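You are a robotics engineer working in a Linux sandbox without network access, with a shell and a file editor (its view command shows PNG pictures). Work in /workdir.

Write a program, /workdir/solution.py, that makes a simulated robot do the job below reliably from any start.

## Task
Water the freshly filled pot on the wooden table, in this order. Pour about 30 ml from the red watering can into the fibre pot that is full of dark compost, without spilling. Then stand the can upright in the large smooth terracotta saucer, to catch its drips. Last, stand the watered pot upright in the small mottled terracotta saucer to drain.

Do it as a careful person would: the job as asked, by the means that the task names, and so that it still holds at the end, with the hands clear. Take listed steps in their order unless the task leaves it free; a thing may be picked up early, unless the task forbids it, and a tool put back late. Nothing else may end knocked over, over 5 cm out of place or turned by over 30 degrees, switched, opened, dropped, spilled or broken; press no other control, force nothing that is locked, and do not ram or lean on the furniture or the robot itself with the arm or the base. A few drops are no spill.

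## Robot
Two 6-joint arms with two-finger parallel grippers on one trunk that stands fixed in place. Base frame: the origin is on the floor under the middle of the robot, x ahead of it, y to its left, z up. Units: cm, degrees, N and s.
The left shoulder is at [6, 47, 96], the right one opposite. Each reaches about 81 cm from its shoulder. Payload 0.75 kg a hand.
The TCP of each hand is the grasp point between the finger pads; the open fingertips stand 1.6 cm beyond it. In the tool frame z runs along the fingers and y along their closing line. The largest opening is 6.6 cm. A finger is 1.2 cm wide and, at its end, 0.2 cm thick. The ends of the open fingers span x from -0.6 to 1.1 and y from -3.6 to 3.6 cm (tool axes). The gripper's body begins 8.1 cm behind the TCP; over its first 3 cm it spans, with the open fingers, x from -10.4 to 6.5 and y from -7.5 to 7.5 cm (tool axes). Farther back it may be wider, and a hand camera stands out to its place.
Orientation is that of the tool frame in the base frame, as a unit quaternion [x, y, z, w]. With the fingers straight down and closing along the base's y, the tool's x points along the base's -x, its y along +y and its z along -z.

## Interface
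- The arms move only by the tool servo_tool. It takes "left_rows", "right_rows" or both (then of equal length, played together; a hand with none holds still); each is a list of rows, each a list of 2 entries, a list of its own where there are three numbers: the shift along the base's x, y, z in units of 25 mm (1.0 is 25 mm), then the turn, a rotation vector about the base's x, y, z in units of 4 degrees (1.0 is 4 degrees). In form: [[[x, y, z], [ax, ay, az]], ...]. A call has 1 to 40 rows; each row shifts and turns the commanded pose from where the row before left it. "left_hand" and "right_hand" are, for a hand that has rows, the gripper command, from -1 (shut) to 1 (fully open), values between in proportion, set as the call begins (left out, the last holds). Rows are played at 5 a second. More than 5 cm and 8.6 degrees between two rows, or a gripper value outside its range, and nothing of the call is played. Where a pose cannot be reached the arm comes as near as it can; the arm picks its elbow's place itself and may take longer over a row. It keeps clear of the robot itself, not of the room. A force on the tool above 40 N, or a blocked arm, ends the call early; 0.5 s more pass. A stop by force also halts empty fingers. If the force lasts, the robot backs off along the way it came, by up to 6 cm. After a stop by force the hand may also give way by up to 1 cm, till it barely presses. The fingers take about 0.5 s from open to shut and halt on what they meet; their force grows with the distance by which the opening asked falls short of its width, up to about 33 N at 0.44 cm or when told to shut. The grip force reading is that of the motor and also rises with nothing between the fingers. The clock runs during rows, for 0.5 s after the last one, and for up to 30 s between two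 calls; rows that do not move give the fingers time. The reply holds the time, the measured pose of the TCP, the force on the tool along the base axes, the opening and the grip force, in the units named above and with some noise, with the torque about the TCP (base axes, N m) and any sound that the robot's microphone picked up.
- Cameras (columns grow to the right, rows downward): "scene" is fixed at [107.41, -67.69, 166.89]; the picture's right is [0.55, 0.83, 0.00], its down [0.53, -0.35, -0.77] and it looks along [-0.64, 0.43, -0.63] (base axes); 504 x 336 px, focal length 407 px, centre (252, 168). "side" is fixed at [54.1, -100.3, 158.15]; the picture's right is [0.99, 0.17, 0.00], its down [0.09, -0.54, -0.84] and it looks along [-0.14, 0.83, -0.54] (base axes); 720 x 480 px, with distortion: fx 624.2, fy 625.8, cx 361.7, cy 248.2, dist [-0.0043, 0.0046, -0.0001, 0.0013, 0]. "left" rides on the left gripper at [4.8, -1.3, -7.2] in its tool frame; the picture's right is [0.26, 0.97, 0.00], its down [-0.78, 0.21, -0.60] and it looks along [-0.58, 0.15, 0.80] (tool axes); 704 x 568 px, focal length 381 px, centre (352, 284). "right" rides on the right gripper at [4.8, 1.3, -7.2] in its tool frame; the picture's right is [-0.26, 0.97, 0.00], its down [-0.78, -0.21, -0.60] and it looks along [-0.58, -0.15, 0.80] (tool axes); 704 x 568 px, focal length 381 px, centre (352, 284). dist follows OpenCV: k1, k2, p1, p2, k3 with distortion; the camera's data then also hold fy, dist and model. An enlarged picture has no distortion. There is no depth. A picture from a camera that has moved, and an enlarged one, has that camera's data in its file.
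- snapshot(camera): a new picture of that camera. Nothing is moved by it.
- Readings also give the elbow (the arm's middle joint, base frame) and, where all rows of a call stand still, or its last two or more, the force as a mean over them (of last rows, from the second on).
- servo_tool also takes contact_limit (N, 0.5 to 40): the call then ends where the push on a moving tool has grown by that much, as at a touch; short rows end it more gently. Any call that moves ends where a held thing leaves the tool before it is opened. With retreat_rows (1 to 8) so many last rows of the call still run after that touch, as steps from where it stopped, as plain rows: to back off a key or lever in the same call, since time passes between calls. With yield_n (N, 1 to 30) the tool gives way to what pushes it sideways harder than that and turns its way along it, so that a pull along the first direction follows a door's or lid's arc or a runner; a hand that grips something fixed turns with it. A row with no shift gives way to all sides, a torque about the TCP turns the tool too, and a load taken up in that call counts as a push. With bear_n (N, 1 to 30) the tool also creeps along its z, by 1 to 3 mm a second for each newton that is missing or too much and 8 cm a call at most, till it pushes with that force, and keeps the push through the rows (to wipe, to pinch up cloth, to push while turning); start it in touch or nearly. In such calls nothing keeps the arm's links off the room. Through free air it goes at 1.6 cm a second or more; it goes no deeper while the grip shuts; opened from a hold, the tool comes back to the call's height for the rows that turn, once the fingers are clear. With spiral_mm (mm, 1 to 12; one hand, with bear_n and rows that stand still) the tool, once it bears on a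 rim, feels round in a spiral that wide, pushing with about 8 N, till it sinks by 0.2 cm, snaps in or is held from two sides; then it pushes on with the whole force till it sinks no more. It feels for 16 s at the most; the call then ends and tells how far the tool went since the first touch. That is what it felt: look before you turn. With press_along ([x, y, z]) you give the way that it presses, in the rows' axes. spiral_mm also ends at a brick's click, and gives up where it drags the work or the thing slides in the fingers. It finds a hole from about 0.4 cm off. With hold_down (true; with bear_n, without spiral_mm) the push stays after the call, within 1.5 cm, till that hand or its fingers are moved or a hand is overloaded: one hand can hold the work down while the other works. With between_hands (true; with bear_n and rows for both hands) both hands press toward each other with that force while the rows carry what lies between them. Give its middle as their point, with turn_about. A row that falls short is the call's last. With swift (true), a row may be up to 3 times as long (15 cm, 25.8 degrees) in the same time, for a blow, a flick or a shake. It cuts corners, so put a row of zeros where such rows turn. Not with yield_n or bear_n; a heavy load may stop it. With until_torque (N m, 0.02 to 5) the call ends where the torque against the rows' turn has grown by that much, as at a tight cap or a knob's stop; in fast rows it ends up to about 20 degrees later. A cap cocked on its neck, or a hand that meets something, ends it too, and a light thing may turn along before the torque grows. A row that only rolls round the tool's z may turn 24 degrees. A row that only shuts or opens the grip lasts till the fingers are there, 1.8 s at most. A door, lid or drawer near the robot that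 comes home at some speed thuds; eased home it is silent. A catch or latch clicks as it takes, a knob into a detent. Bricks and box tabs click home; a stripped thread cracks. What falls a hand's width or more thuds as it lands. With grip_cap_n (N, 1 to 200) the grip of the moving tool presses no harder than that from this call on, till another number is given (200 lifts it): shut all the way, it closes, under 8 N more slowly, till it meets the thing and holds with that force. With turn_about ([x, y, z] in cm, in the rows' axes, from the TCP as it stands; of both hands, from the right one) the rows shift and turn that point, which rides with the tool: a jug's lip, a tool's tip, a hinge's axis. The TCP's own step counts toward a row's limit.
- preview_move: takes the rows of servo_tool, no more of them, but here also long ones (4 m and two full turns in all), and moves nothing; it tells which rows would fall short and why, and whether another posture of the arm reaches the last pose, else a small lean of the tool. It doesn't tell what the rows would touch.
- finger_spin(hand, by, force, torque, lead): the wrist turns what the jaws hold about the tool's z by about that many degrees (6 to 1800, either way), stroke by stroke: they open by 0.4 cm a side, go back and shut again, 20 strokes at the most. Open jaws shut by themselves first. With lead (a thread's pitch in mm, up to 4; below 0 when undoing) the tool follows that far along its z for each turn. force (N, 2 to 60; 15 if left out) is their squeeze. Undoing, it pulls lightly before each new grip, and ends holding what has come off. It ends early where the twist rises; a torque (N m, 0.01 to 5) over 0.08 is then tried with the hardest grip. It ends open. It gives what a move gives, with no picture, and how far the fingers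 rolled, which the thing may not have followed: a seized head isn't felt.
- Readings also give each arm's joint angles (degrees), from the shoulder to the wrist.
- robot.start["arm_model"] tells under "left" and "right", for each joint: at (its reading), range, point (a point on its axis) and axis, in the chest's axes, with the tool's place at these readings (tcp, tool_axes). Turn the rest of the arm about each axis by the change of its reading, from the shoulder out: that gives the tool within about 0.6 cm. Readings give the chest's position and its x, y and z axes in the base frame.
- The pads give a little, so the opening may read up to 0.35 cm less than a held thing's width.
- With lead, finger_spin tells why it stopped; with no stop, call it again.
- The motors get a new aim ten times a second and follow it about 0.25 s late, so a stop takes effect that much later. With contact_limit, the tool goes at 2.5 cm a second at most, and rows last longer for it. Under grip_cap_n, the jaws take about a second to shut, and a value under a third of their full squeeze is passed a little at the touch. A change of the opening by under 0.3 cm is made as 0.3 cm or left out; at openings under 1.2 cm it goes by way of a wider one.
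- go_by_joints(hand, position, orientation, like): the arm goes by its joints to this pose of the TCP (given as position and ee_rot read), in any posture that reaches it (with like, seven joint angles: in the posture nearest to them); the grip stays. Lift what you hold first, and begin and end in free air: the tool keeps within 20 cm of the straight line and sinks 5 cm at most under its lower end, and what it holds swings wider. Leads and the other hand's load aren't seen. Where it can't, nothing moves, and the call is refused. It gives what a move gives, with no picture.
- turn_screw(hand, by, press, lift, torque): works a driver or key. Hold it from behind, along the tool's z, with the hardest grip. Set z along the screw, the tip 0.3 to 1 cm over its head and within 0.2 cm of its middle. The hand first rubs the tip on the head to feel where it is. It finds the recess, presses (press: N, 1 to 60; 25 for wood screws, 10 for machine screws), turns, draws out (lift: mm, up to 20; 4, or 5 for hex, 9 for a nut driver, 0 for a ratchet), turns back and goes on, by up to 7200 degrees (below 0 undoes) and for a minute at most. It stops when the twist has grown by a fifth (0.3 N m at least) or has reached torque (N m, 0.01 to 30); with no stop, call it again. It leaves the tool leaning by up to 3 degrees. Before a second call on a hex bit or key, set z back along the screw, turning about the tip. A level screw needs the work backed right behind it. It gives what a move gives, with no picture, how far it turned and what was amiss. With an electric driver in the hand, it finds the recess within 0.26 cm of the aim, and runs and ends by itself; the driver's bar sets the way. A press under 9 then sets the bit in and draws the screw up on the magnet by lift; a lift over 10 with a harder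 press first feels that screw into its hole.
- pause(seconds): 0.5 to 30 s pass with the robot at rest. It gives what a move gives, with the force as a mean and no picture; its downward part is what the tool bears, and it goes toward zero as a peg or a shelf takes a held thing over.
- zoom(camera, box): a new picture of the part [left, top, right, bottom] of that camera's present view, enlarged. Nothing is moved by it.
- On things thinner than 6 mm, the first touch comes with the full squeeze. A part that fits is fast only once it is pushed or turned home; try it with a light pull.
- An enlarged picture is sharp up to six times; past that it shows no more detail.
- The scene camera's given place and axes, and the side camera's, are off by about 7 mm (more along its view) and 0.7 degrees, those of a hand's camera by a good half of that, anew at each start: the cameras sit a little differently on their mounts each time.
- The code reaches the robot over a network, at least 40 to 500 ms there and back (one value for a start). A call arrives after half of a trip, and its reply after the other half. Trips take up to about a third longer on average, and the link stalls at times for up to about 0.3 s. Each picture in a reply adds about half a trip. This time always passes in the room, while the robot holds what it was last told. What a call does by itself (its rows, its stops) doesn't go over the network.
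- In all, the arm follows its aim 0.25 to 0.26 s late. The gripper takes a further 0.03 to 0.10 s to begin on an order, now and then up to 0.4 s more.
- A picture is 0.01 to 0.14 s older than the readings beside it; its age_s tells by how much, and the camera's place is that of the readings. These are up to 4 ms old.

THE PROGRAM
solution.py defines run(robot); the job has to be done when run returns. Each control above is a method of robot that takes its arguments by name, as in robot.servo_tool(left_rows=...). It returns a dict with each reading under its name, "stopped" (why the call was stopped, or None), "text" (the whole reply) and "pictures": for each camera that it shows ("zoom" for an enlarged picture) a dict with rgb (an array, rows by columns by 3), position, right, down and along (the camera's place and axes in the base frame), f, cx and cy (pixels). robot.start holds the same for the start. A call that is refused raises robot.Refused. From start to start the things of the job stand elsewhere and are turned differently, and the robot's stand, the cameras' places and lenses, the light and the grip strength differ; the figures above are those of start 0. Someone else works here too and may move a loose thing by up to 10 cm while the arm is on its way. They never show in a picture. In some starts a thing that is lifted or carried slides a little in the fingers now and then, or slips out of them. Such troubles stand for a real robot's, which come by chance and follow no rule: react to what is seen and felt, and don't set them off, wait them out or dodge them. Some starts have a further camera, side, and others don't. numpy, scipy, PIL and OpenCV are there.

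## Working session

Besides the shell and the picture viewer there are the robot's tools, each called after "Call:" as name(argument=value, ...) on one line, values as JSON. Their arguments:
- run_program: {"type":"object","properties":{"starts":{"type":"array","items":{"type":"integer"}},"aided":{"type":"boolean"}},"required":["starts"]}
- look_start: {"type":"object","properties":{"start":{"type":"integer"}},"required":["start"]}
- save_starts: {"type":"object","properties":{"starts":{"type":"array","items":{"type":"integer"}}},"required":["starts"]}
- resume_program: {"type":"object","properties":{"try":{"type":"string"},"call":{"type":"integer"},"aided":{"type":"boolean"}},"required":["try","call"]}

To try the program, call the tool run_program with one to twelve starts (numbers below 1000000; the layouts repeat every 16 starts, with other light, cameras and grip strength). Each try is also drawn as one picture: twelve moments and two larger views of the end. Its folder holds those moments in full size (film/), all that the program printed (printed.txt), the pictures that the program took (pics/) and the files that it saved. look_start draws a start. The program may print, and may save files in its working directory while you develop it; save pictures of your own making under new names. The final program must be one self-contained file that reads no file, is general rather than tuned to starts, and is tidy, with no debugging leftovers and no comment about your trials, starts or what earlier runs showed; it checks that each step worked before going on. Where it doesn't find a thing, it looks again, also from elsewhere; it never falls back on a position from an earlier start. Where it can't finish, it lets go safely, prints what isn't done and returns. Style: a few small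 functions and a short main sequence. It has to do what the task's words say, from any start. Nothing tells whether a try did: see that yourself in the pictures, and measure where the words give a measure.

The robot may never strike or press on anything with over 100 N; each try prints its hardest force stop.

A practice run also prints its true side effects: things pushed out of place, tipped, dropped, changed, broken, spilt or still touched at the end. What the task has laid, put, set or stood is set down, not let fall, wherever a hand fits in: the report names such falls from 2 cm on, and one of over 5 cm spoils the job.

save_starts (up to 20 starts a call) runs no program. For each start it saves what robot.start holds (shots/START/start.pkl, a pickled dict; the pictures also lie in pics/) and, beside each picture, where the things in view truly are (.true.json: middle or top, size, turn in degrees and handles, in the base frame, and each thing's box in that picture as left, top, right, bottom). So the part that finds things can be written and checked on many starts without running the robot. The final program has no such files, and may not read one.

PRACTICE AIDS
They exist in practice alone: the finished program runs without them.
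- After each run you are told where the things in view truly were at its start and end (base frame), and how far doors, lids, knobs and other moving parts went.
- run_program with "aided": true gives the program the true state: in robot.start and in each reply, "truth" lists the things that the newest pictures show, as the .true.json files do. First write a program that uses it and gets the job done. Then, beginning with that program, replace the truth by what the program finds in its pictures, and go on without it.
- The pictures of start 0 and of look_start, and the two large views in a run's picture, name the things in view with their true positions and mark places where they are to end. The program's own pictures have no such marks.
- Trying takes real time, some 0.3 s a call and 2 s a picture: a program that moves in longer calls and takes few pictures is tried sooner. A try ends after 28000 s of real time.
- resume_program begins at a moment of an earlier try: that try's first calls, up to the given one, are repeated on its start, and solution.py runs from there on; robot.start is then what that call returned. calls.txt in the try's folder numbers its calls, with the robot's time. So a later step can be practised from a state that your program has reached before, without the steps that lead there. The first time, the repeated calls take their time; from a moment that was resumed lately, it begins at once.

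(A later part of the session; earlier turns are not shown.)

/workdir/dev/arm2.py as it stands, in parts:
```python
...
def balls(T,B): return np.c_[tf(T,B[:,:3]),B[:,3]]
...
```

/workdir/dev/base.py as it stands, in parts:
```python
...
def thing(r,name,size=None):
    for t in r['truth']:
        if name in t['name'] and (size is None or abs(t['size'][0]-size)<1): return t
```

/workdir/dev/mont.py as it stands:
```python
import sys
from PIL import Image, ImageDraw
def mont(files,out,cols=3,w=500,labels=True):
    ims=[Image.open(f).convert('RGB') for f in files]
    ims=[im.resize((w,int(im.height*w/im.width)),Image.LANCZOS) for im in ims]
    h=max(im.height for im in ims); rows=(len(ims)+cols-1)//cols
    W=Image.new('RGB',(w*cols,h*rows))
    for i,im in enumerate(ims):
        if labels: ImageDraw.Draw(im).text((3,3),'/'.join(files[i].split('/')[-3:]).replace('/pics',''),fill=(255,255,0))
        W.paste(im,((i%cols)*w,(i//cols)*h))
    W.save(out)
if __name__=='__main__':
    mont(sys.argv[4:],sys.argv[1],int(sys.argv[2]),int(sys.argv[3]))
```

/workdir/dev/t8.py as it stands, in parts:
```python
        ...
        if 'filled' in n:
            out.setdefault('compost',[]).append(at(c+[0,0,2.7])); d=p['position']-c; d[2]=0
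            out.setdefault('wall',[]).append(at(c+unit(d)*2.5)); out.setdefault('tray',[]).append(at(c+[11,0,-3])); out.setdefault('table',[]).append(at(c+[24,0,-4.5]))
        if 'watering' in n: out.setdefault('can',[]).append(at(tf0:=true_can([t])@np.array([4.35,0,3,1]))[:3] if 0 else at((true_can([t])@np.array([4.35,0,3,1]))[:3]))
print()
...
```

```bash
mkdir -p /workdir/src; cd /workdir; cat > src/a_geo.py <<'EOF'
"""Water the filled pot, then stand the can and the pot in their saucers.

The right arm handles the can and the left arm the pot. The arms' readings are
too coarse for fine work, so each hand finds its grasp with its own camera, and
the free hand's camera watches the pour and the setting down. The amount poured
is read from the waterline inside the can.

Lengths are in cm, angles in degrees; poses are 4 x 4 matrices in the base frame.
"""
import itertools

import cv2
import numpy as np
from scipy.interpolate import CubicSpline
from scipy.ndimage import map_coordinates
from scipy.spatial.transform import Rotation

DOSE = 30.0                         # ml to pour
TABLE = 85.0                        # height of the table top
WORK_AREA = np.array([[25, -55], [90, 50]])
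UP = np.array([0, 0, 1.0])


class Setback(Exception):
    """A step did not work; it may be tried again."""


# ---------------------------------------------------------------- geometry

def unit(v):
    v = np.asarray(v, float)
    return v / np.linalg.norm(v, axis=-1, keepdims=True)


def pose(axes, place=(0, 0, 0)):
    T = np.eye(4)
    T[:3, :3], T[:3, 3] = axes, place
    return T


def shift(x=0.0, y=0.0, z=0.0):
    return pose(np.eye(3), (x, y, z))


def turn(x=0.0, y=0.0, z=0.0):
    return pose(cv2.Rodrigues(np.radians([x, y, z]))[0])


def inv(T):
    return pose(T[:3, :3].T, -T[:3, :3].T @ T[:3, 3])


def carry(T, points):
    """Points given in the frame T, expressed in the frame that T is given in."""
    return np.asarray(points, float) @ T[:3, :3].T + T[:3, 3]


def step_between(A, B):
    """The shift and the rotation vector that take pose A to pose B."""
    return B[:3, 3] - A[:3, 3], Rotation.from_matrix(B[:3, :3] @ A[:3, :3].T).as_rotvec(degrees=True)


def stepped(T, move, spin):
    return pose(turn(*spin)[:3, :3] @ T[:3, :3], T[:3, 3] + move)


def distance(A, B):
    return np.linalg.norm(A[:3, 3] - B[:3, 3])


def heading(T):
    return np.degrees(np.arctan2(T[1, 0], T[0, 0]))


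def lean(T, up=UP):
    return np.degrees(np.arccos(np.clip(T[:3, 2] @ up, -1, 1)))


def axes_from(z, y):
    """Right-handed axes with this z, and y as near to the given one as can be."""
    z = unit(z)
    y = unit(y - z * np.dot(y, z))
    return np.c_[np.cross(y, z), y, z]


def oval(a, b, z, count=12):
    t = np.linspace(0, 2 * np.pi, count, endpoint=False)
    return np.c_[a * np.cos(t), b * np.sin(t), np.full(count, z)]


def placed(T, balls):
    return np.c_[carry(T, balls[:, :3]), balls[:, 3]]


def gap(a, b):
    """The least distance between two sets of balls (x, y, z, radius)."""
    return (np.linalg.norm(a[:, None, :3] - b[:, :3], axis=2) - a[:, None, 3] - b[:, 3]).min()


EOF
cat > src/b_things.py <<'EOF'
# ---------------------------------------------------------------- shapes of the things

def lathe(profile, per_cm=1.0):
    """A surface grid of level ovals; the profile's rows are (z, half length[, half width])."""
    rows = np.array(profile, float)
    rows = np.vstack([np.linspace(a, b, 1 + int(per_cm * (b[0] - a[0])), endpoint=False)
                      for a, b in zip(rows, rows[1:])] + [rows[-1]])
    return np.array([oval(row[1], row[-1], row[0], 48) for row in rows])


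def tube(knots, count):
    """A surface grid along a curve in the xz plane; knots are (x, z, half depth, half width)."""
    curve, s = CubicSpline(range(len(knots)), knots), np.linspace(0, len(knots) - 1, count)
    section = oval(1, 1, 0, 24)
    return np.array([[x, 0, z] + section[:, :1] * a * [-dz, 0, dx] - section[:, 1:2] * [0, b, 0]
                     for (x, z, a, b), (dx, dz) in zip(curve(s), unit(curve(s, 1)[:, :2]))])


def capped(grid):
    """The grid with both ends folded in, so that their edges show in an outline."""
    def fold(end, next_to_it, scale):
        middle = end.mean(0)
        return [middle + (end - middle) * scale + 0.03 * unit(middle - next_to_it.mean(0))]
    return np.concatenate([fold(grid[0], grid[1], 0.9), fold(grid[0], grid[1], 0.97), grid,
                           fold(grid[-1], grid[-2], 0.97), fold(grid[-1], grid[-2], 0.9)])


def normals(grid):
    along = unit(np.diff(grid, axis=0))
    along = np.concatenate([along[:1], along[1:] + along[:-1], along[-1:]])
    n = unit(np.cross(np.roll(grid, -1, 1) - np.roll(grid, 1, 1), along))
    mid = len(grid) // 2
    return n * np.sign(np.sum(n[mid] * (grid[mid] - grid[mid].mean(0))))


class Thing:
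    """A thing's looks, in a frame whose origin is the middle of its foot.

    patch: the surfaces that show its colour; tint: that colour as log red/green and
    log blue/green; rest: the height its foot stands at; balls: its bulk.
    """

    def __init__(self, name, grids, tint, balls, rest=TABLE, patch=None):
        self.name, self.tint, self.rest = name, np.array(tint), rest
        self.surfaces = [(grid, normals(grid)) for grid in grids]
        self.patch = patch or grids
        self.balls = np.array(balls, float)
        points = np.concatenate([grid.reshape(-1, 3) for grid in grids])
        low, high = points.min(0), points.max(0)
        self.middle, self.size = (low + high) / 2, high - low


CAN_BODY = np.array([[0, 5.62, 3.75], [0.15, 5.89, 4.05], [0.5, 5.99, 4.13], [2, 5.92, 4.08], [6, 5.79, 4.0],
                     [7.2, 5.74, 3.98], [8, 5.56, 3.84], [9, 4.87, 3.38], [10, 4.15, 2.88],
                     [10.52, 3.84, 2.7], [11.03, 3.71, 2.59], [11.16, 3.69, 2.58]])
CAN_HANDLE = [[3.38, 10.53, 0.45, 0.68], [2.69, 13.07, 0.5, 0.77], [1.38, 15.18, 0.51, 0.75],
              [-1.0, 16.02, 0.57, 0.72], [-3.68, 15.51, 0.53, 0.74], [-5.9, 13.63, 0.5, 0.78],
              [-7.36, 10.6, 0.51, 0.76], [-7.73, 7.19, 0.5, 0.77], [-7.03, 4.41, 0.52, 0.75],
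              [-5.71, 2.31, 0.54, 0.76]]
CAN_SPOUT = [[5.09, 2.94, 1.71, 1.32], [9.0, 5.61, 1.01, 0.91], [12.07, 8.54, 0.75, 0.72],
             [14.67, 11.69, 0.59, 0.59], [16.5, 14.12, 0.57, 0.56]]
CAN_STRUT = [[3.4, 10.56, 0.5, 0.23], [11.71, 9.37, 0.51, 0.23]]
CAN_LIP = np.array([16.9, 0, 13.85])        # where the water leaves the spout
CAN_MOUTH = 11.1                            # height of the filling hole
CAN = Thing('watering can',
            [capped(lathe(CAN_BODY, 0.6)), tube(CAN_HANDLE, 37), capped(tube(CAN_SPOUT, 21)), tube(CAN_STRUT, 12)],
            (1.05, -0.11),
            [[-2.3, 0, 3.5, 4.6], [2.3, 0, 3.5, 4.6], [0, 0, 8, 4.6], [-6.5, 0, 7, 2.5], [-6, 0, 12, 2.3],
             [-2, 0, 14.5, 2.3], [2, 0, 13.5, 2.3], [8.5, 0, 6, 2.6], [11.5, 0, 8.5, 1.8], [14, 0, 11, 1.6],
             [16, 0, 13.5, 1.3]])

POT_WALL = [[0, 1.85], [0.3, 2.02], [4.3, 2.68], [5.4, 2.85], [5.65, 3.0], [5.8, 3.0]]
POT_TOP, POT_MOUTH = 5.8, 2.75
POT = Thing('filled pot', [capped(lathe(POT_WALL, 3))], (0.31, -0.36), [[0, 0, 2, 2.8], [0, 0, 4.2, 3.4]],
            rest=TABLE + 1.5, patch=[lathe([[5.55, 2.65], [5.75, 2.65]])])

SAUCER_WALL = np.array([[0, 6.3], [0.2, 6.5], [2.3, 7.35], [2.55, 7.5], [2.72, 7.45], [2.8, 7.3]])
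SAUCER_FLOOR = 0.39                         # height of the floor, as a share of the saucer's height
LARGE_SAUCER, SMALL_SAUCER = (
    Thing(name, [capped(lathe(SAUCER_WALL * scale, 2))], (0.51, -0.39), np.c_[oval(6, 6, 1) * scale, [2] * 12])
    for name, scale in (('large saucer', 1.0), ('small saucer', 0.747)))


EOF
cat > src/c_see.py <<'EOF'
# ---------------------------------------------------------------- seeing

class View:
    """A picture together with its camera."""

    def __init__(self, picture, offset=(0, 0, 0)):
        self.axes = np.array([picture[key] for key in ('right', 'down', 'along')], float)
        self.eye = picture['position'] + np.dot(offset, self.axes)
        self.f, self.centre = picture['f'], np.array([picture['cx'], picture['cy']])
        self.rgb = cv2.GaussianBlur(np.asarray(picture['rgb'], np.float32), (0, 0), 0.7)
        self.shape = self.rgb.shape[:2]
        logs = np.log(cv2.GaussianBlur(self.rgb, (0, 0), 0.7) + 6)
        self.light, self.tint = logs[..., 1], logs[..., ::2] - logs[..., 1:2]

    def depth(self, points):
        return (points - self.eye) @ self.axes[2]

    def project(self, points):
        p = (points - self.eye) @ self.axes.T
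        return self.centre + self.f * p[..., :2] / np.maximum(p[..., 2:], 0.1)

    def ray(self, pixels):
        p = (np.asarray(pixels) - self.centre) / self.f
        return unit(p @ self.axes[:2] + self.axes[2])

    def at_height(self, pixels, z):
        ray = self.ray(pixels)
        return self.eye + ray * (z - self.eye[2]) / ray[..., 2:]

    def holds(self, pixels, margin=4):
        return np.all((pixels > margin) & (pixels < np.array(self.shape[::-1]) - margin), axis=-1)

    def cover(self, grids, T):
        """The mask of what the surfaces cover at pose T."""
        mask = np.zeros(self.shape, np.uint8)
        for grid in grids:
            pixels = np.round((np.clip(self.project(carry(T, grid)), -9e3, 9e3) - 0.5) * 8).astype(np.int32)
            for i in range(len(grid) - 1):
                cv2.fillConvexPoly(mask, cv2.convexHull(pixels[i:i + 2].reshape(-1, 2)), 1, 8, 3)
        return mask

    def off_tint(self, tint):
        return np.linalg.norm(self.tint - np.float32(tint), axis=2)

    def coloured(self, thing):
        """The mask of what has the thing's colour."""
        if thing is CAN:
            return self.tint.sum(2) > 0.55
        if thing is POT:
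            smooth = cv2.blur(self.tint, (3, 3))
            return (self.light < 3.85) & (smooth[..., 0] - smooth[..., 1] > 0.25) & (smooth[..., 0] < 0.6)
        return (self.off_tint(thing.tint) < 0.15) & (self.light > 3.8)


def sample(layer, pixels):
    return map_coordinates(layer, [pixels[..., 1] - 0.5, pixels[..., 0] - 0.5], order=1, mode='nearest')


def on_picture(view, points, outward):
    """The points' pixels, and the outward directions there."""
    pixels = view.project(points)
    return pixels, unit(view.project(points + 0.01 * outward) - pixels)


def outline(view, thing, T):
    """Points of the thing's outline at pose T, and the surface normals there."""
    eye, found = carry(inv(T), view.eye), []
    for grid, n in thing.surfaces:
        data = np.dstack([grid, n, np.sum(n * (grid - eye), 2)])
        for a, b in ((data, np.roll(data, -1, 1)), (data[:-1], data[1:])):
            grazing = a[..., 6] * b[..., 6] < 0
            a, b = a[grazing], b[grazing]
            found.append(a + (b - a) * a[:, 6:] / (a[:, 6:] - b[:, 6:]))
    found = np.concatenate(found)
    points, outward = carry(T, found[:, :3]), found[:, 3:6] @ T[:3, :3].T
    pixels, n = on_picture(view, points, outward)
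    free = sample(view.cover([grid for grid, _ in thing.surfaces], T), pixels + 2.5 * n) == 0
    return points[free], outward[free]


def near_rim(view, T):
    """The pot's rim where it cuts off the view of the compost, and the normals there."""
    points, outward = carry(T, oval(POT_MOUTH, POT_MOUTH, POT_TOP, 60)), oval(1, 1, 0, 60) @ T[:3, :3].T
    near = np.sum(outward * unit(view.eye - points), 1) > -0.1
    return points[near], outward[near]


def contours(view, thing, T):
    """The thing's kinds of edge: where they lie at a pose, and a layer that falls outward across them."""
    def whole(at):
        return outline(view, thing, at)
    if thing is CAN:
        return [(whole, view.rgb @ np.float32([1, -2, 1]))]
    hidden = np.where(cv2.dilate(np.uint8(view.coloured(CAN)), np.ones((5, 5))), np.nan, 0)
    if thing is not POT:
        return [(whole, hidden - 200 * np.minimum(view.off_tint(thing.tint), 0.5))]
    wall = (view.cover([POT.surfaces[0][0]], T) > view.cover(POT.patch, T)) & (view.light > 3.6)
    tint = np.median(view.tint[wall], 0) if wall.any() else POT.tint
    return [(whole, hidden - 200 * view.off_tint(tint)), (lambda at: near_rim(view, at), hidden - 60 * view.light)]


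def edge_offsets(layer, pixels, n, reach):
    """How far along n the layer falls most steeply, and whether that is a clear edge."""
    s = np.arange(-reach - 1, reach + 1.01, 0.5)
    values = sample(layer, pixels[:, None] + s[:, None] * n[:, None])
    fall, s = np.nan_to_num(values[:, :-4] - values[:, 4:]) / 2, s[2:-2]
    best = np.argmax(fall * np.exp(-0.5 * (s / reach) ** 2), 1)
    inner = np.clip(best, 1, len(s) - 2)
    a, b, c = (fall[np.arange(len(best)), inner + k] for k in (-1, 0, 1))
    fine = np.clip(0.5 * (a - c) / np.minimum(a - 2 * b + c, -1e-6), -1, 1)
    return s[inner] + 0.5 * fine, (b > 5) & (best == inner)


def fit(view, thing, guess, slack):
    """The pose at which the thing's edges match the picture, and the share of them that do.

    slack: how far x, y, z and the turns about them may well be from the guess.
    """
    T, kinds, stiffness = guess, contours(view, thing, guess), 1 / np.array(slack) ** 2
    px_per_cm = view.f / max(view.depth(carry(guess, thing.middle)), 5)
    for reach in np.maximum(np.array([1.2, 0.9, 0.6, 0.45, 0.3, 0.2, 0.15, 0.15]) * px_per_cm, 2.5).round():
        rows, offsets, clear = [], [], []
        for where, layer in kinds:
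            points, outward = where(T)
            pixels, n = on_picture(view, points, outward)
            d, ok = edge_offsets(layer, pixels, n, reach)
            slope = np.stack([np.sum((view.project(points + 0.01 * e) - pixels) * n, 1) * 100 for e in np.eye(3)], 1)
            rows.append(np.c_[slope, np.radians(np.cross(points - T[:3, 3], slope))])
            offsets.append(d)
            clear.append(ok & view.holds(pixels))
        A, d, ok = np.concatenate(rows), np.concatenate(offsets), np.concatenate(clear)
        if ok.sum() < 12:
            return guess, 0.0
        w = ok / (1 + (d / (0.3 * reach)) ** 2) / (0.5 * reach) ** 2
        change = np.linalg.solve(A.T @ (A * w[:, None]) + np.diag(stiffness),
                                 A.T @ (w * d) + stiffness * np.concatenate(step_between(T, guess)))
        T = stepped(T, change[:3], change[3:])
    return T, np.mean(ok & (abs(d) < max(1.2, 0.08 * px_per_cm)))


def slide_onto(view, thing, T, reach):
    """Pose T moved across the view, by up to reach, onto the best patch of the thing's colour."""
    middle = carry(T, thing.patch[0].mean((0, 1)))
    px_per_cm = view.f / max(view.depth(middle), 5)
    pad, patch = int(reach * px_per_cm) + 1, np.float32(view.cover(thing.patch, T))
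    if patch.sum() < 9:
        return T
    rim = cv2.dilate(patch, np.ones((int(0.5 * px_per_cm) * 2 + 3,) * 2)) - patch
    x, y, w, h = cv2.boundingRect(np.uint8(patch + rim))
    template = (patch / patch.sum() - 0.6 * rim / max(rim.sum(), 1))[y:y + h, x:x + w]
    field = np.pad(np.float32(view.coloured(thing)), pad)[y:y + h + 2 * pad, x:x + w + 2 * pad]
    best = np.array(cv2.minMaxLoc(cv2.matchTemplate(field, template, cv2.TM_CCORR))[3]) - pad
    ray = view.ray(view.project(middle) + best)
    return shift(*view.eye + ray * view.depth(middle) / (ray @ view.axes[2]) - middle) @ T


def guesses(view, thing):
    """Poses on the table at which the thing may stand, the likeliest first."""
    mask, found = np.uint8(view.coloured(thing)), []
    _, labels, stats, centres = cv2.connectedComponentsWithStats(cv2.morphologyEx(mask, cv2.MORPH_OPEN, np.ones((3, 3))))
    height = thing.patch[0][..., 2].mean()
    for label in 1 + np.flatnonzero(stats[1:, 4] > 25):
        place = view.at_height(centres[label], thing.rest + height) - height * UP
        if view.depth(place) < 8 or np.any(place[:2] < WORK_AREA[0]) or np.any(place[:2] > WORK_AREA[1]):
            continue
        if not 0.25 < stats[label, 4] / max(view.cover(thing.patch, shift(*place)).sum(), 1) < 3:
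            continue
        for angle in range(0, 360, 15) if thing is CAN else [0]:
            T = slide_onto(view, thing, shift(*place) @ turn(z=angle), 0.3 * thing.size[0])
            patch, blob = view.cover(thing.patch, T) > 0, labels == label
            found.append((np.sum(patch & (mask > 0)) / np.sum(patch | blob), T))
    return [T for share, T in sorted(found, key=lambda item: -item[0])[:3] if share > 0.3]


EOF
cat > dev/off.py <<'EOF'
import sys,json,glob,pickle,time
from PIL import Image
exec(''.join(open(f).read() for f in sorted(glob.glob('/workdir/src/*.py'))))
np.set_printoptions(suppress=True,linewidth=200,precision=2)
def load(f):
    p=json.load(open(f[:-4]+'.json')); p['position']=np.array(p['position']); p['rgb']=np.array(Image.open(f).convert('RGB')); return p
def truth_poses(tr):
    out={}
    for t in tr:
        c=np.array(t['centre']); n=t['name']
        if 'watering' in n: out[CAN]=shift(*c-[0,0,8.3])@turn(z=t['yaw']+180)@shift(-4.35)
        if 'filled' in n: out[POT]=shift(*c-[0,0,2.97])
        if 'saucer' in n: out[LARGE_SAUCER if t['size'][0]>13 else SMALL_SAUCER]=shift(c[0],c[1],85)
    return out
def start_truth(i):
    out={}
    for cam in ('scene','side'):
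        tr=json.load(open(f'/workdir/shots/{i%16}/pics/000_{cam}.true.json')); out.update(truth_poses(tr if isinstance(tr,list) else tr['things']))
    return out
def show(T): return f"{T[:3,3].round(2)} ypr {Rotation.from_matrix(T[:3,:3]).as_euler('ZYX',degrees=True).round(1)}"
def draw(im,view,thing,T,col=(0,255,255)):
    for where,layer in contours(view,thing,T):
        X,o=where(T); u,n=on_picture(view,X,o); d,ok=edge_offsets(layer,u,n,3)
        for a,k in zip(u,ok&(abs(d)<1.5)): cv2.circle(im,tuple((a-.5).round().astype(int)),1,col if k else (255,0,255),-1)
    return im
EOF
cat > dev/t9.py <<'EOF'
exec(open('dev/off.py').read())
for i in range(20):
  tr=start_truth(i)
  for cam in ('scene','side'):
    v=View(load(f'shots/{i}/pics/000_{cam}.png')); s=f'{i} {cam:5}'; t0=time.time()
    for th in (CAN,POT,LARGE_SAUCER,SMALL_SAUCER):
        g=guesses(v,th); r=[fit(v,th,T,(3,3,.3,.7,.7,20)) for T in g]
        s+=' | '+' '.join('%.1f(%.2f)'%(distance(T,tr[th]),sc) for T,sc in r)
        if th is CAN and r: s+=' a%.0f'%((heading(max(r,key=lambda x:x[1])[0])-heading(tr[th])+180)%360-180)
    print(s,'%.1fs'%(time.time()-t0))
EOF
python3 dev/t9.py
```

```text
0 scene | 1.0(0.98) 2.3(0.41) 1.1(0.36) a-1 | 1.8(0.75) | 1.3(0.76) 57.9(0.39) | 1.9(0.94) 54.5(0.38) 0.4s
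0 side  | 1.1(0.49) 0.8(0.92) 1.1(0.50) a0 | 1.7(0.86) 6.8(0.24) 60.9(0.32) | 1.7(0.49) 61.2(0.17) | 4.0(0.53) 56.8(0.32) 0.9s
1 scene | 1.8(0.91) 1.9(0.91) 2.9(0.26) a-0 | 1.2(0.65) 5.0(0.53) 24.5(0.00) | 1.9(0.78) 48.5(0.31) | 0.8(0.85) 53.7(0.45) 0.5s
1 side  | 1.6(0.95) 1.5(0.94) 1.2(0.34) a-0 | 1.7(0.64) 4.7(0.25) 23.2(0.21) | 1.2(0.86) 52.5(0.32) | 1.8(0.71) 52.3(0.54) 0.8s
2 scene | 1.2(0.95) 1.6(0.53) 1.2(0.95) a-0 | 1.3(0.81) 54.4(0.00) 34.9(0.26) | 3.3(0.50) 42.2(0.31) | 2.6(0.65) 42.9(0.41) 0.3s
2 side  | 0.7(1.00) 0.6(1.00) 0.8(0.29) a0 | 0.5(0.67) 9.0(0.30) 16.9(0.00) | 1.1(0.74) 41.5(0.18) | 0.2(0.80) 41.2(0.31) 0.6s
3 scene | 1.3(0.99) 1.5(0.72) 1.5(0.49) a0 | 1.1(0.90) 45.4(0.12) | 1.1(0.71) 51.2(0.28) | 1.5(0.85) 52.2(0.39) 0.3s
3 side  | 0.5(0.94) 0.7(0.47) 0.8(0.40) a-0 | 0.4(0.55) 6.4(0.32) | 0.8(0.71) 50.8(0.28) | 0.7(0.94) 54.3(0.38) 0.5s
4 scene | 2.0(0.99) 1.9(0.58) 1.7(0.99) a-1 | 42.4(0.40) 31.9(0.31) 40.5(0.37) | 1.5(0.90) 47.5(0.29) | 1.5(0.98) 50.7(0.50) 0.3s
4 side  | 1.4(0.96) 1.2(0.35) 1.1(0.81) a-0 | 1.0(0.59) 8.5(0.31) 48.7(0.08) | 0.2(0.54) 49.1(0.24) | 0.7(0.70) 50.3(0.36) 0.6s
5 scene | 0.9(0.95) 0.6(0.49) 0.8(0.31) a-0 | 1.2(0.59) 9.7(0.15) | 1.6(0.81) 38.4(0.26) | 0.6(0.84) 38.1(0.48) 0.3s
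5 side  | 0.6(0.99) 0.5(0.98) 0.6(0.64) a-0 | 0.7(0.65) 9.1(0.35) | 1.6(0.50) 37.8(0.29) | 0.5(0.88) 37.0(0.24) 0.6s
6 scene | 1.2(0.91) 1.3(0.52) 1.1(0.52) a-1 | 1.1(0.71) 6.2(0.28) | 0.7(0.80) 51.4(0.43) | 1.6(1.00) 53.5(0.56) 0.3s
6 side  | 0.6(0.97) 0.5(0.96) 0.4(0.40) a-0 | 0.7(0.69) 26.8(0.00) 29.9(0.00) | 0.5(0.74) 57.0(0.37) | 1.4(0.59) 54.3(0.50) 0.6s
7 scene | 1.3(0.93) 1.3(0.49) 1.3(0.94) a-1 | 1.4(0.66) 28.2(0.00) 60.2(0.00) | 0.9(0.78) 53.1(0.22) | 1.7(0.58) 53.0(0.38) 35.2(0.00) 0.4s
7 side  | 0.6(0.98) 0.6(0.84) 0.5(0.55) a-0 | 1.1(0.61) 9.6(0.33) 50.3(0.08) | 2.1(0.73) 54.8(0.31) | 1.7(0.84) 52.2(0.44) 0.6s
8 scene | 1.2(0.99) 1.3(0.53) 1.2(0.40) a-0 | 1.7(0.84) 31.3(0.09) 9.5(0.28) | 0.9(0.56) 40.2(0.23) | 1.1(0.69) 41.9(0.48) 0.4s
8 side  | 0.9(0.96) 0.8(0.95) 0.9(0.95) a-0 | 1.4(0.71) 10.8(0.30) 15.2(0.14) | 40.2(0.24) 1.7(0.38) | 0.6(0.80) 38.1(0.31) 37.9(0.32) 0.6s
9 scene | 2.6(0.98) 3.3(0.51) 2.6(0.50) a1 | 1.8(0.77) 7.2(0.40) | 3.3(0.80) 56.2(0.21) | 2.6(0.86) 57.7(0.50) 0.3s
9 side  | 1.1(0.98) 1.1(0.99) 1.2(0.98) a0 | 0.7(0.67) 6.0(0.30) 26.6(0.12) | 2.6(0.53) 53.8(0.36) | 0.5(0.82) 57.1(0.35) 0.6s
10 scene | 0.6(0.96) 0.9(0.48) 0.7(0.47) a-0 | 0.6(0.57) 53.4(0.00) 25.6(0.00) | 0.9(0.71) 47.0(0.31) | 0.8(0.82) 47.0(0.29) 0.3s
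10 side  | 1.2(0.99) 1.5(0.77) 1.8(0.48) a-0 | 1.5(0.78) 11.1(0.32) 41.4(0.11) | 1.3(0.82) 46.8(0.23) | 1.7(0.73) 46.7(0.45) 0.6s
11 scene | 0.9(1.00) 0.9(1.00) 0.9(1.00) a1 | 1.4(0.77) 10.7(0.36) | 2.5(0.44) 47.7(0.33) | 1.1(0.86) 53.4(0.44) 0.3s
11 side  | 1.5(0.96) 1.5(0.71) 2.0(0.74) a-1 | 1.2(0.66) 5.8(0.35) 36.3(0.24) | 1.9(0.76) 47.7(0.32) | 0.9(0.82) 52.3(0.42) 0.6s
12 scene | 0.4(0.97) 1.1(0.24) 0.4(0.27) a-0 | 0.6(0.58) 6.4(0.49) | 1.1(0.54) 43.1(0.26) | 0.3(0.83) 47.5(0.26) 0.3s
12 side  | 0.7(0.99) 0.3(0.84) 0.6(0.99) a-0 | 0.6(0.65) 9.8(0.34) 34.9(0.00) | 0.9(0.43) 45.2(0.30) | 0.5(0.85) 47.4(0.39) 0.6s
13 scene | 0.2(0.97) 0.4(0.36) 0.2(0.96) a-0 | 0.6(0.60) 7.0(0.34) | 0.6(0.51) 45.5(0.47) | 0.3(0.86) 49.5(0.34) 0.3s
13 side  | 0.9(0.95) 0.9(0.47) 0.8(0.43) a-0 | 1.1(0.58) 2.9(0.23) 7.0(0.34) | 1.1(0.71) 46.5(0.27) | 0.8(0.82) 45.2(0.36) 0.7s
14 scene | 1.9(0.93) 2.0(0.69) 1.7(0.75) a-0 | 2.7(0.70) | 1.8(0.86) 51.0(0.27) | 2.7(0.81) 51.8(0.30) 0.3s
14 side  | 0.7(0.97) 0.5(0.26) 0.6(0.36) a-1 | 1.2(0.58) 7.3(0.29) | 0.6(0.57) 50.1(0.14) | 1.2(0.83) 55.4(0.33) 0.6s
15 scene | 0.7(0.95) 0.6(0.94) 1.5(0.27) a-1 | 1.4(0.55) 7.5(0.52) | 1.0(0.61) 53.1(0.31) | 1.5(0.93) 53.0(0.41) 0.3s
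15 side  | 0.3(0.94) 0.3(0.99) 0.5(0.40) a-0 | 0.3(0.63) 36.6(0.00) 6.3(0.36) | 0.2(0.82) 54.0(0.44) | 0.2(0.79) 55.4(0.38) 0.7s
16 scene | 1.2(0.89) 1.2(0.89) 1.2(0.62) a-1 | 1.3(0.65) 35.4(0.26) | 1.9(0.65) 56.8(0.24) | 1.5(0.86) 54.2(0.48) 0.3s
16 side  | 2.1(0.97) 1.9(0.80) 2.1(0.31) a0 | 2.1(0.58) 8.4(0.31) 40.9(0.09) | 2.2(0.70) 56.8(0.40) | 2.5(0.93) 57.8(0.44) 0.6s
17 scene | 0.7(0.94) 1.2(0.37) 0.4(0.24) a-0 | 0.2(0.53) 5.8(0.40) 22.5(0.15) | 0.6(0.82) 49.2(0.26) | 0.4(0.88) 50.1(0.50) 0.3s
17 side  | 1.5(0.86) 1.8(0.90) 1.6(0.73) a3 | 2.2(0.69) 6.0(0.31) 11.3(0.15) | 2.4(0.84) 55.1(0.27) | 3.3(0.66) 47.3(0.44) 0.6s
18 scene | 1.9(0.99) 1.8(0.48) 1.8(0.99) a-1 | 1.9(0.63) 8.3(0.33) 8.3(0.15) | 2.5(0.88) 43.1(0.24) | 1.3(0.76) 41.5(0.48) 0.3s
18 side  | 1.3(0.95) 1.4(0.28) 1.3(0.93) a1 | 1.5(0.59) 49.6(0.00) 8.6(0.23) | 0.9(0.78) 42.7(0.31) | 0.6(0.62) 40.4(0.38) 0.6s
19 scene | 1.7(0.93) 1.9(0.44) 1.9(0.48) a-1 | 2.8(0.78) 36.6(0.18) 10.4(0.37) | 1.0(0.80) 49.6(0.31) | 3.4(0.91) 54.2(0.35) 0.4s
19 side  | 1.2(0.97) 1.3(0.50) 1.6(0.50) a-0 | 0.6(0.59) 5.2(0.30) 37.0(0.14) | 1.0(0.79) 50.5(0.22) | 0.9(0.94) 55.2(0.36) 0.6s
```

```bash
cd /workdir; cat > dev/t10.py <<'EOF'
exec(open('dev/off.py').read())
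ims=[]
for st in (1,4,7,8,11):
    tr=start_truth(st); fs=[f for f in sorted(glob.glob(f'runs/017_start{st}/pics/*.png')) if '000_' not in f]
    for f,ths in zip(fs,([LARGE_SAUCER],[SMALL_SAUCER],[POT],[LARGE_SAUCER,CAN],[POT],[POT],[SMALL_SAUCER],[SMALL_SAUCER,POT])):
        p=load(f); v=View(p); im=p['rgb'].copy()
        for th in ths:
            t0=time.time(); T=slide_onto(v,th,tr[th],5); T,sc=fit(v,th,T,(3,3,3,1,1,5) if 'zoom' in f else (3,3,3,4,4,5))
            print(st,f[-13:],th.name[:5],(T[:3,3]-tr[th][:3,3]).round(2),'depth err %.2f of %.0f'%(v.depth(T[:3,3])-v.depth(tr[th][:3,3]),v.depth(T[:3,3])),'up',(T[:3,2][:2]*57.3).round(1),'%.2f'%sc)
            draw(im,v,th,T)
        Image.fromarray(im).save(f'my/f_{st}_{len(ims)%8}.png'); ims.append(1)
EOF
python3 dev/t10.py; python3 dev/mont.py my/a.png 4 500 my/f_1_?.png my/f_8_?.png
```

```text
1 /001_zoom.png large [-1.22  0.48  1.42] depth err -0.58 of 116 up [1.4 1. ] 0.95
1 /002_zoom.png small [-0.23 -0.25  2.15] depth err -1.55 of 96 up [ 0.5 -0.8] 1.00
1 /003_zoom.png fille [1.14 0.25 5.31] depth err -4.96 of 97 up [1.8 0.3] 0.78
1 /005_left.png large [-0.14 -0.83  1.41] depth err -1.05 of 39 up [3.1 1.6] 1.00
1 /005_left.png water [-0.6  -0.6  -1.11] depth err 1.22 of 39 up [1.8 1.4] 0.34
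1 /009_left.png fille [-0.59 -0.88 -0.12] depth err -0.30 of 21 up [0.8 4. ] 0.61
1 /011_left.png fille [-0.68 -0.58 -0.12] depth err -0.47 of 17 up [-0.5  4.3] 0.65
1 /014_left.png small [ 0.12 -0.2   0.73] depth err 0.09 of 23 up [0.7 3.3] 0.77
1 016_right.png small [-0.4   0.49  2.  ] depth err -0.87 of 44 up [ 3.5 -4.2] 0.92
1 016_right.png fille [-0.74  0.74  1.73] depth err -0.48 of 29 up [ 2.8 -4.4] 0.55
4 /001_zoom.png large [-0.88 -1.38  0.73] depth err -1.62 of 111 up [-1.2 -0.9] 0.94
4 /002_zoom.png small [-0.71 -2.24  0.77] depth err -2.08 of 142 up [-0.6 -0.2] 0.89
4 /003_zoom.png fille [-1.5  -3.08  2.18] depth err -3.88 of 126 up [ 0.3 -1.7] 0.69
4 /005_left.png large [ 0.4   0.75 -0.37] depth err 0.15 of 41 up [-1.6 -2.2] 0.97
4 /005_left.png water [ 0.33 -0.22 -0.43] depth err 0.53 of 44 up [-3.  -1.9] 0.83
4 /009_left.png fille [ 0.05 -0.7   0.28] depth err 0.22 of 22 up [-2.3 -3. ] 0.61
4 /011_left.png fille [-0.23 -0.76  0.27] depth err -0.03 of 17 up [-3.2 -2.1] 0.66
4 /014_left.png small [-0.49 -0.29 -0.51] depth err -0.33 of 22 up [ 1.1 -2.4] 0.62
4 016_right.png small [-1.64 -0.98  0.88] depth err -1.50 of 43 up [ 2.5 -0.7] 0.83
4 016_right.png fille [-1.39 -0.56  1.22] depth err -1.41 of 27 up [ 1.8 -1.9] 0.56
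7 /001_zoom.png large [1.17 0.34 2.07] depth err -1.91 of 113 up [-0.6  0.8] 0.85
7 /002_zoom.png small [ 1.19 -0.42  2.54] depth err -2.66 of 128 up [-0.4  0.5] 0.68
7 /003_zoom.png fille [ 1.89 -1.7   4.62] depth err -5.19 of 118 up [ 1.1 -2.1] 0.76
7 /005_left.png large [-0.4   0.71  0.94] depth err -1.16 of 38 up [ 3.6 -0.2] 1.00
7 /005_left.png water [-0.52  0.56 -0.03] depth err -0.21 of 41 up [ 2.2 -0.9] 0.55
7 /009_left.png fille [-0.12  0.21  0.15] depth err -0.19 of 22 up [0.8 0.7] 0.61
7 /011_left.png fille [-0.19  0.19  0.31] depth err -0.27 of 17 up [-0.6  0.8] 0.69
7 /014_left.png small [-0.57  0.08  0.52] depth err -0.62 of 22 up [0.5 0.4] 0.93
7 016_right.png small [-0.26  1.39  3.54] depth err -1.20 of 47 up [-0.6 -1.1] 0.92
7 016_right.png fille [-0.4   1.94  2.91] depth err -0.41 of 30 up [-1.5 -3.9] 0.63
8 /001_zoom.png large [ 0.27 -0.61 -0.12] depth err -0.49 of 110 up [ 0.7 -0.8] 0.57
8 /002_zoom.png small [ 0.83 -1.56  0.1 ] depth err -1.54 of 124 up [ 0.6 -1. ] 0.89
8 /003_zoom.png fille [ 0.77 -1.27  0.11] depth err -1.33 of 115 up [ 0.  -0.5] 0.66
8 /005_left.png large [ 1.47  0.23 -0.49] depth err 0.46 of 36 up [-6.4 -0.6] 1.00
8 /005_left.png water [ 1.21 -0.16 -0.08] depth err 0.08 of 36 up [-4.5 -1.6] 0.43
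8 /009_left.png fille [-0.39 -1.53  0.59] depth err -0.01 of 22 up [-3.4 -2.2] 0.64
8 /012_left.png fille [-0.86 -1.39  0.46] depth err -0.49 of 17 up [-3.9 -0.2] 0.59
8 /014_left.png small [-0.86  0.67  1.63] depth err -1.17 of 21 up [ 0.7 -3.2] 0.76
8 017_right.png small [-0.23 -1.4  -0.56] depth err -0.71 of 44 up [ 2.6 -0.3] 0.95
8 017_right.png fille [-0.4  -1.05  0.58] depth err -1.17 of 29 up [ 1.8 -0.4] 0.67
11 /001_zoom.png large [ 0.99 -1.55  1.3 ] depth err -1.96 of 105 up [0.8 0.6] 0.64
11 /002_zoom.png small [ 0.37 -2.3   0.95] depth err -1.55 of 110 up [0.8 0.1] 0.97
11 /003_zoom.png fille [ 1.18 -2.52  1.68] depth err -2.64 of 105 up [ 1.2 -1.1] 0.70
11 /005_left.png large [-1.25 -0.11  2.91] depth err -2.74 of 37 up [8.6 1.9] 1.00
11 /005_left.png water [-1.56  0.48  0.3 ] depth err -0.48 of 40 up [7.1 2.1] 0.76
11 /009_left.png fille [-0.1   1.53 -0.95] depth err -0.41 of 21 up [4.1 5.4] 0.69
11 /011_left.png fille [ 0.22  1.72 -0.6 ] depth err -0.19 of 17 up [3.  5.6] 0.72
11 /014_left.png small [-0.92 -0.44  0.08] depth err -0.76 of 22 up [2.8 6.9] 0.91
11 016_right.png small [-0.66 -1.39  1.43] depth err -1.95 of 42 up [ 2.7 -1.5] 1.00
11 016_right.png fille [-1.01 -0.9   1.69] depth err -1.73 of 28 up [ 3.4 -2.9] 0.60
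```

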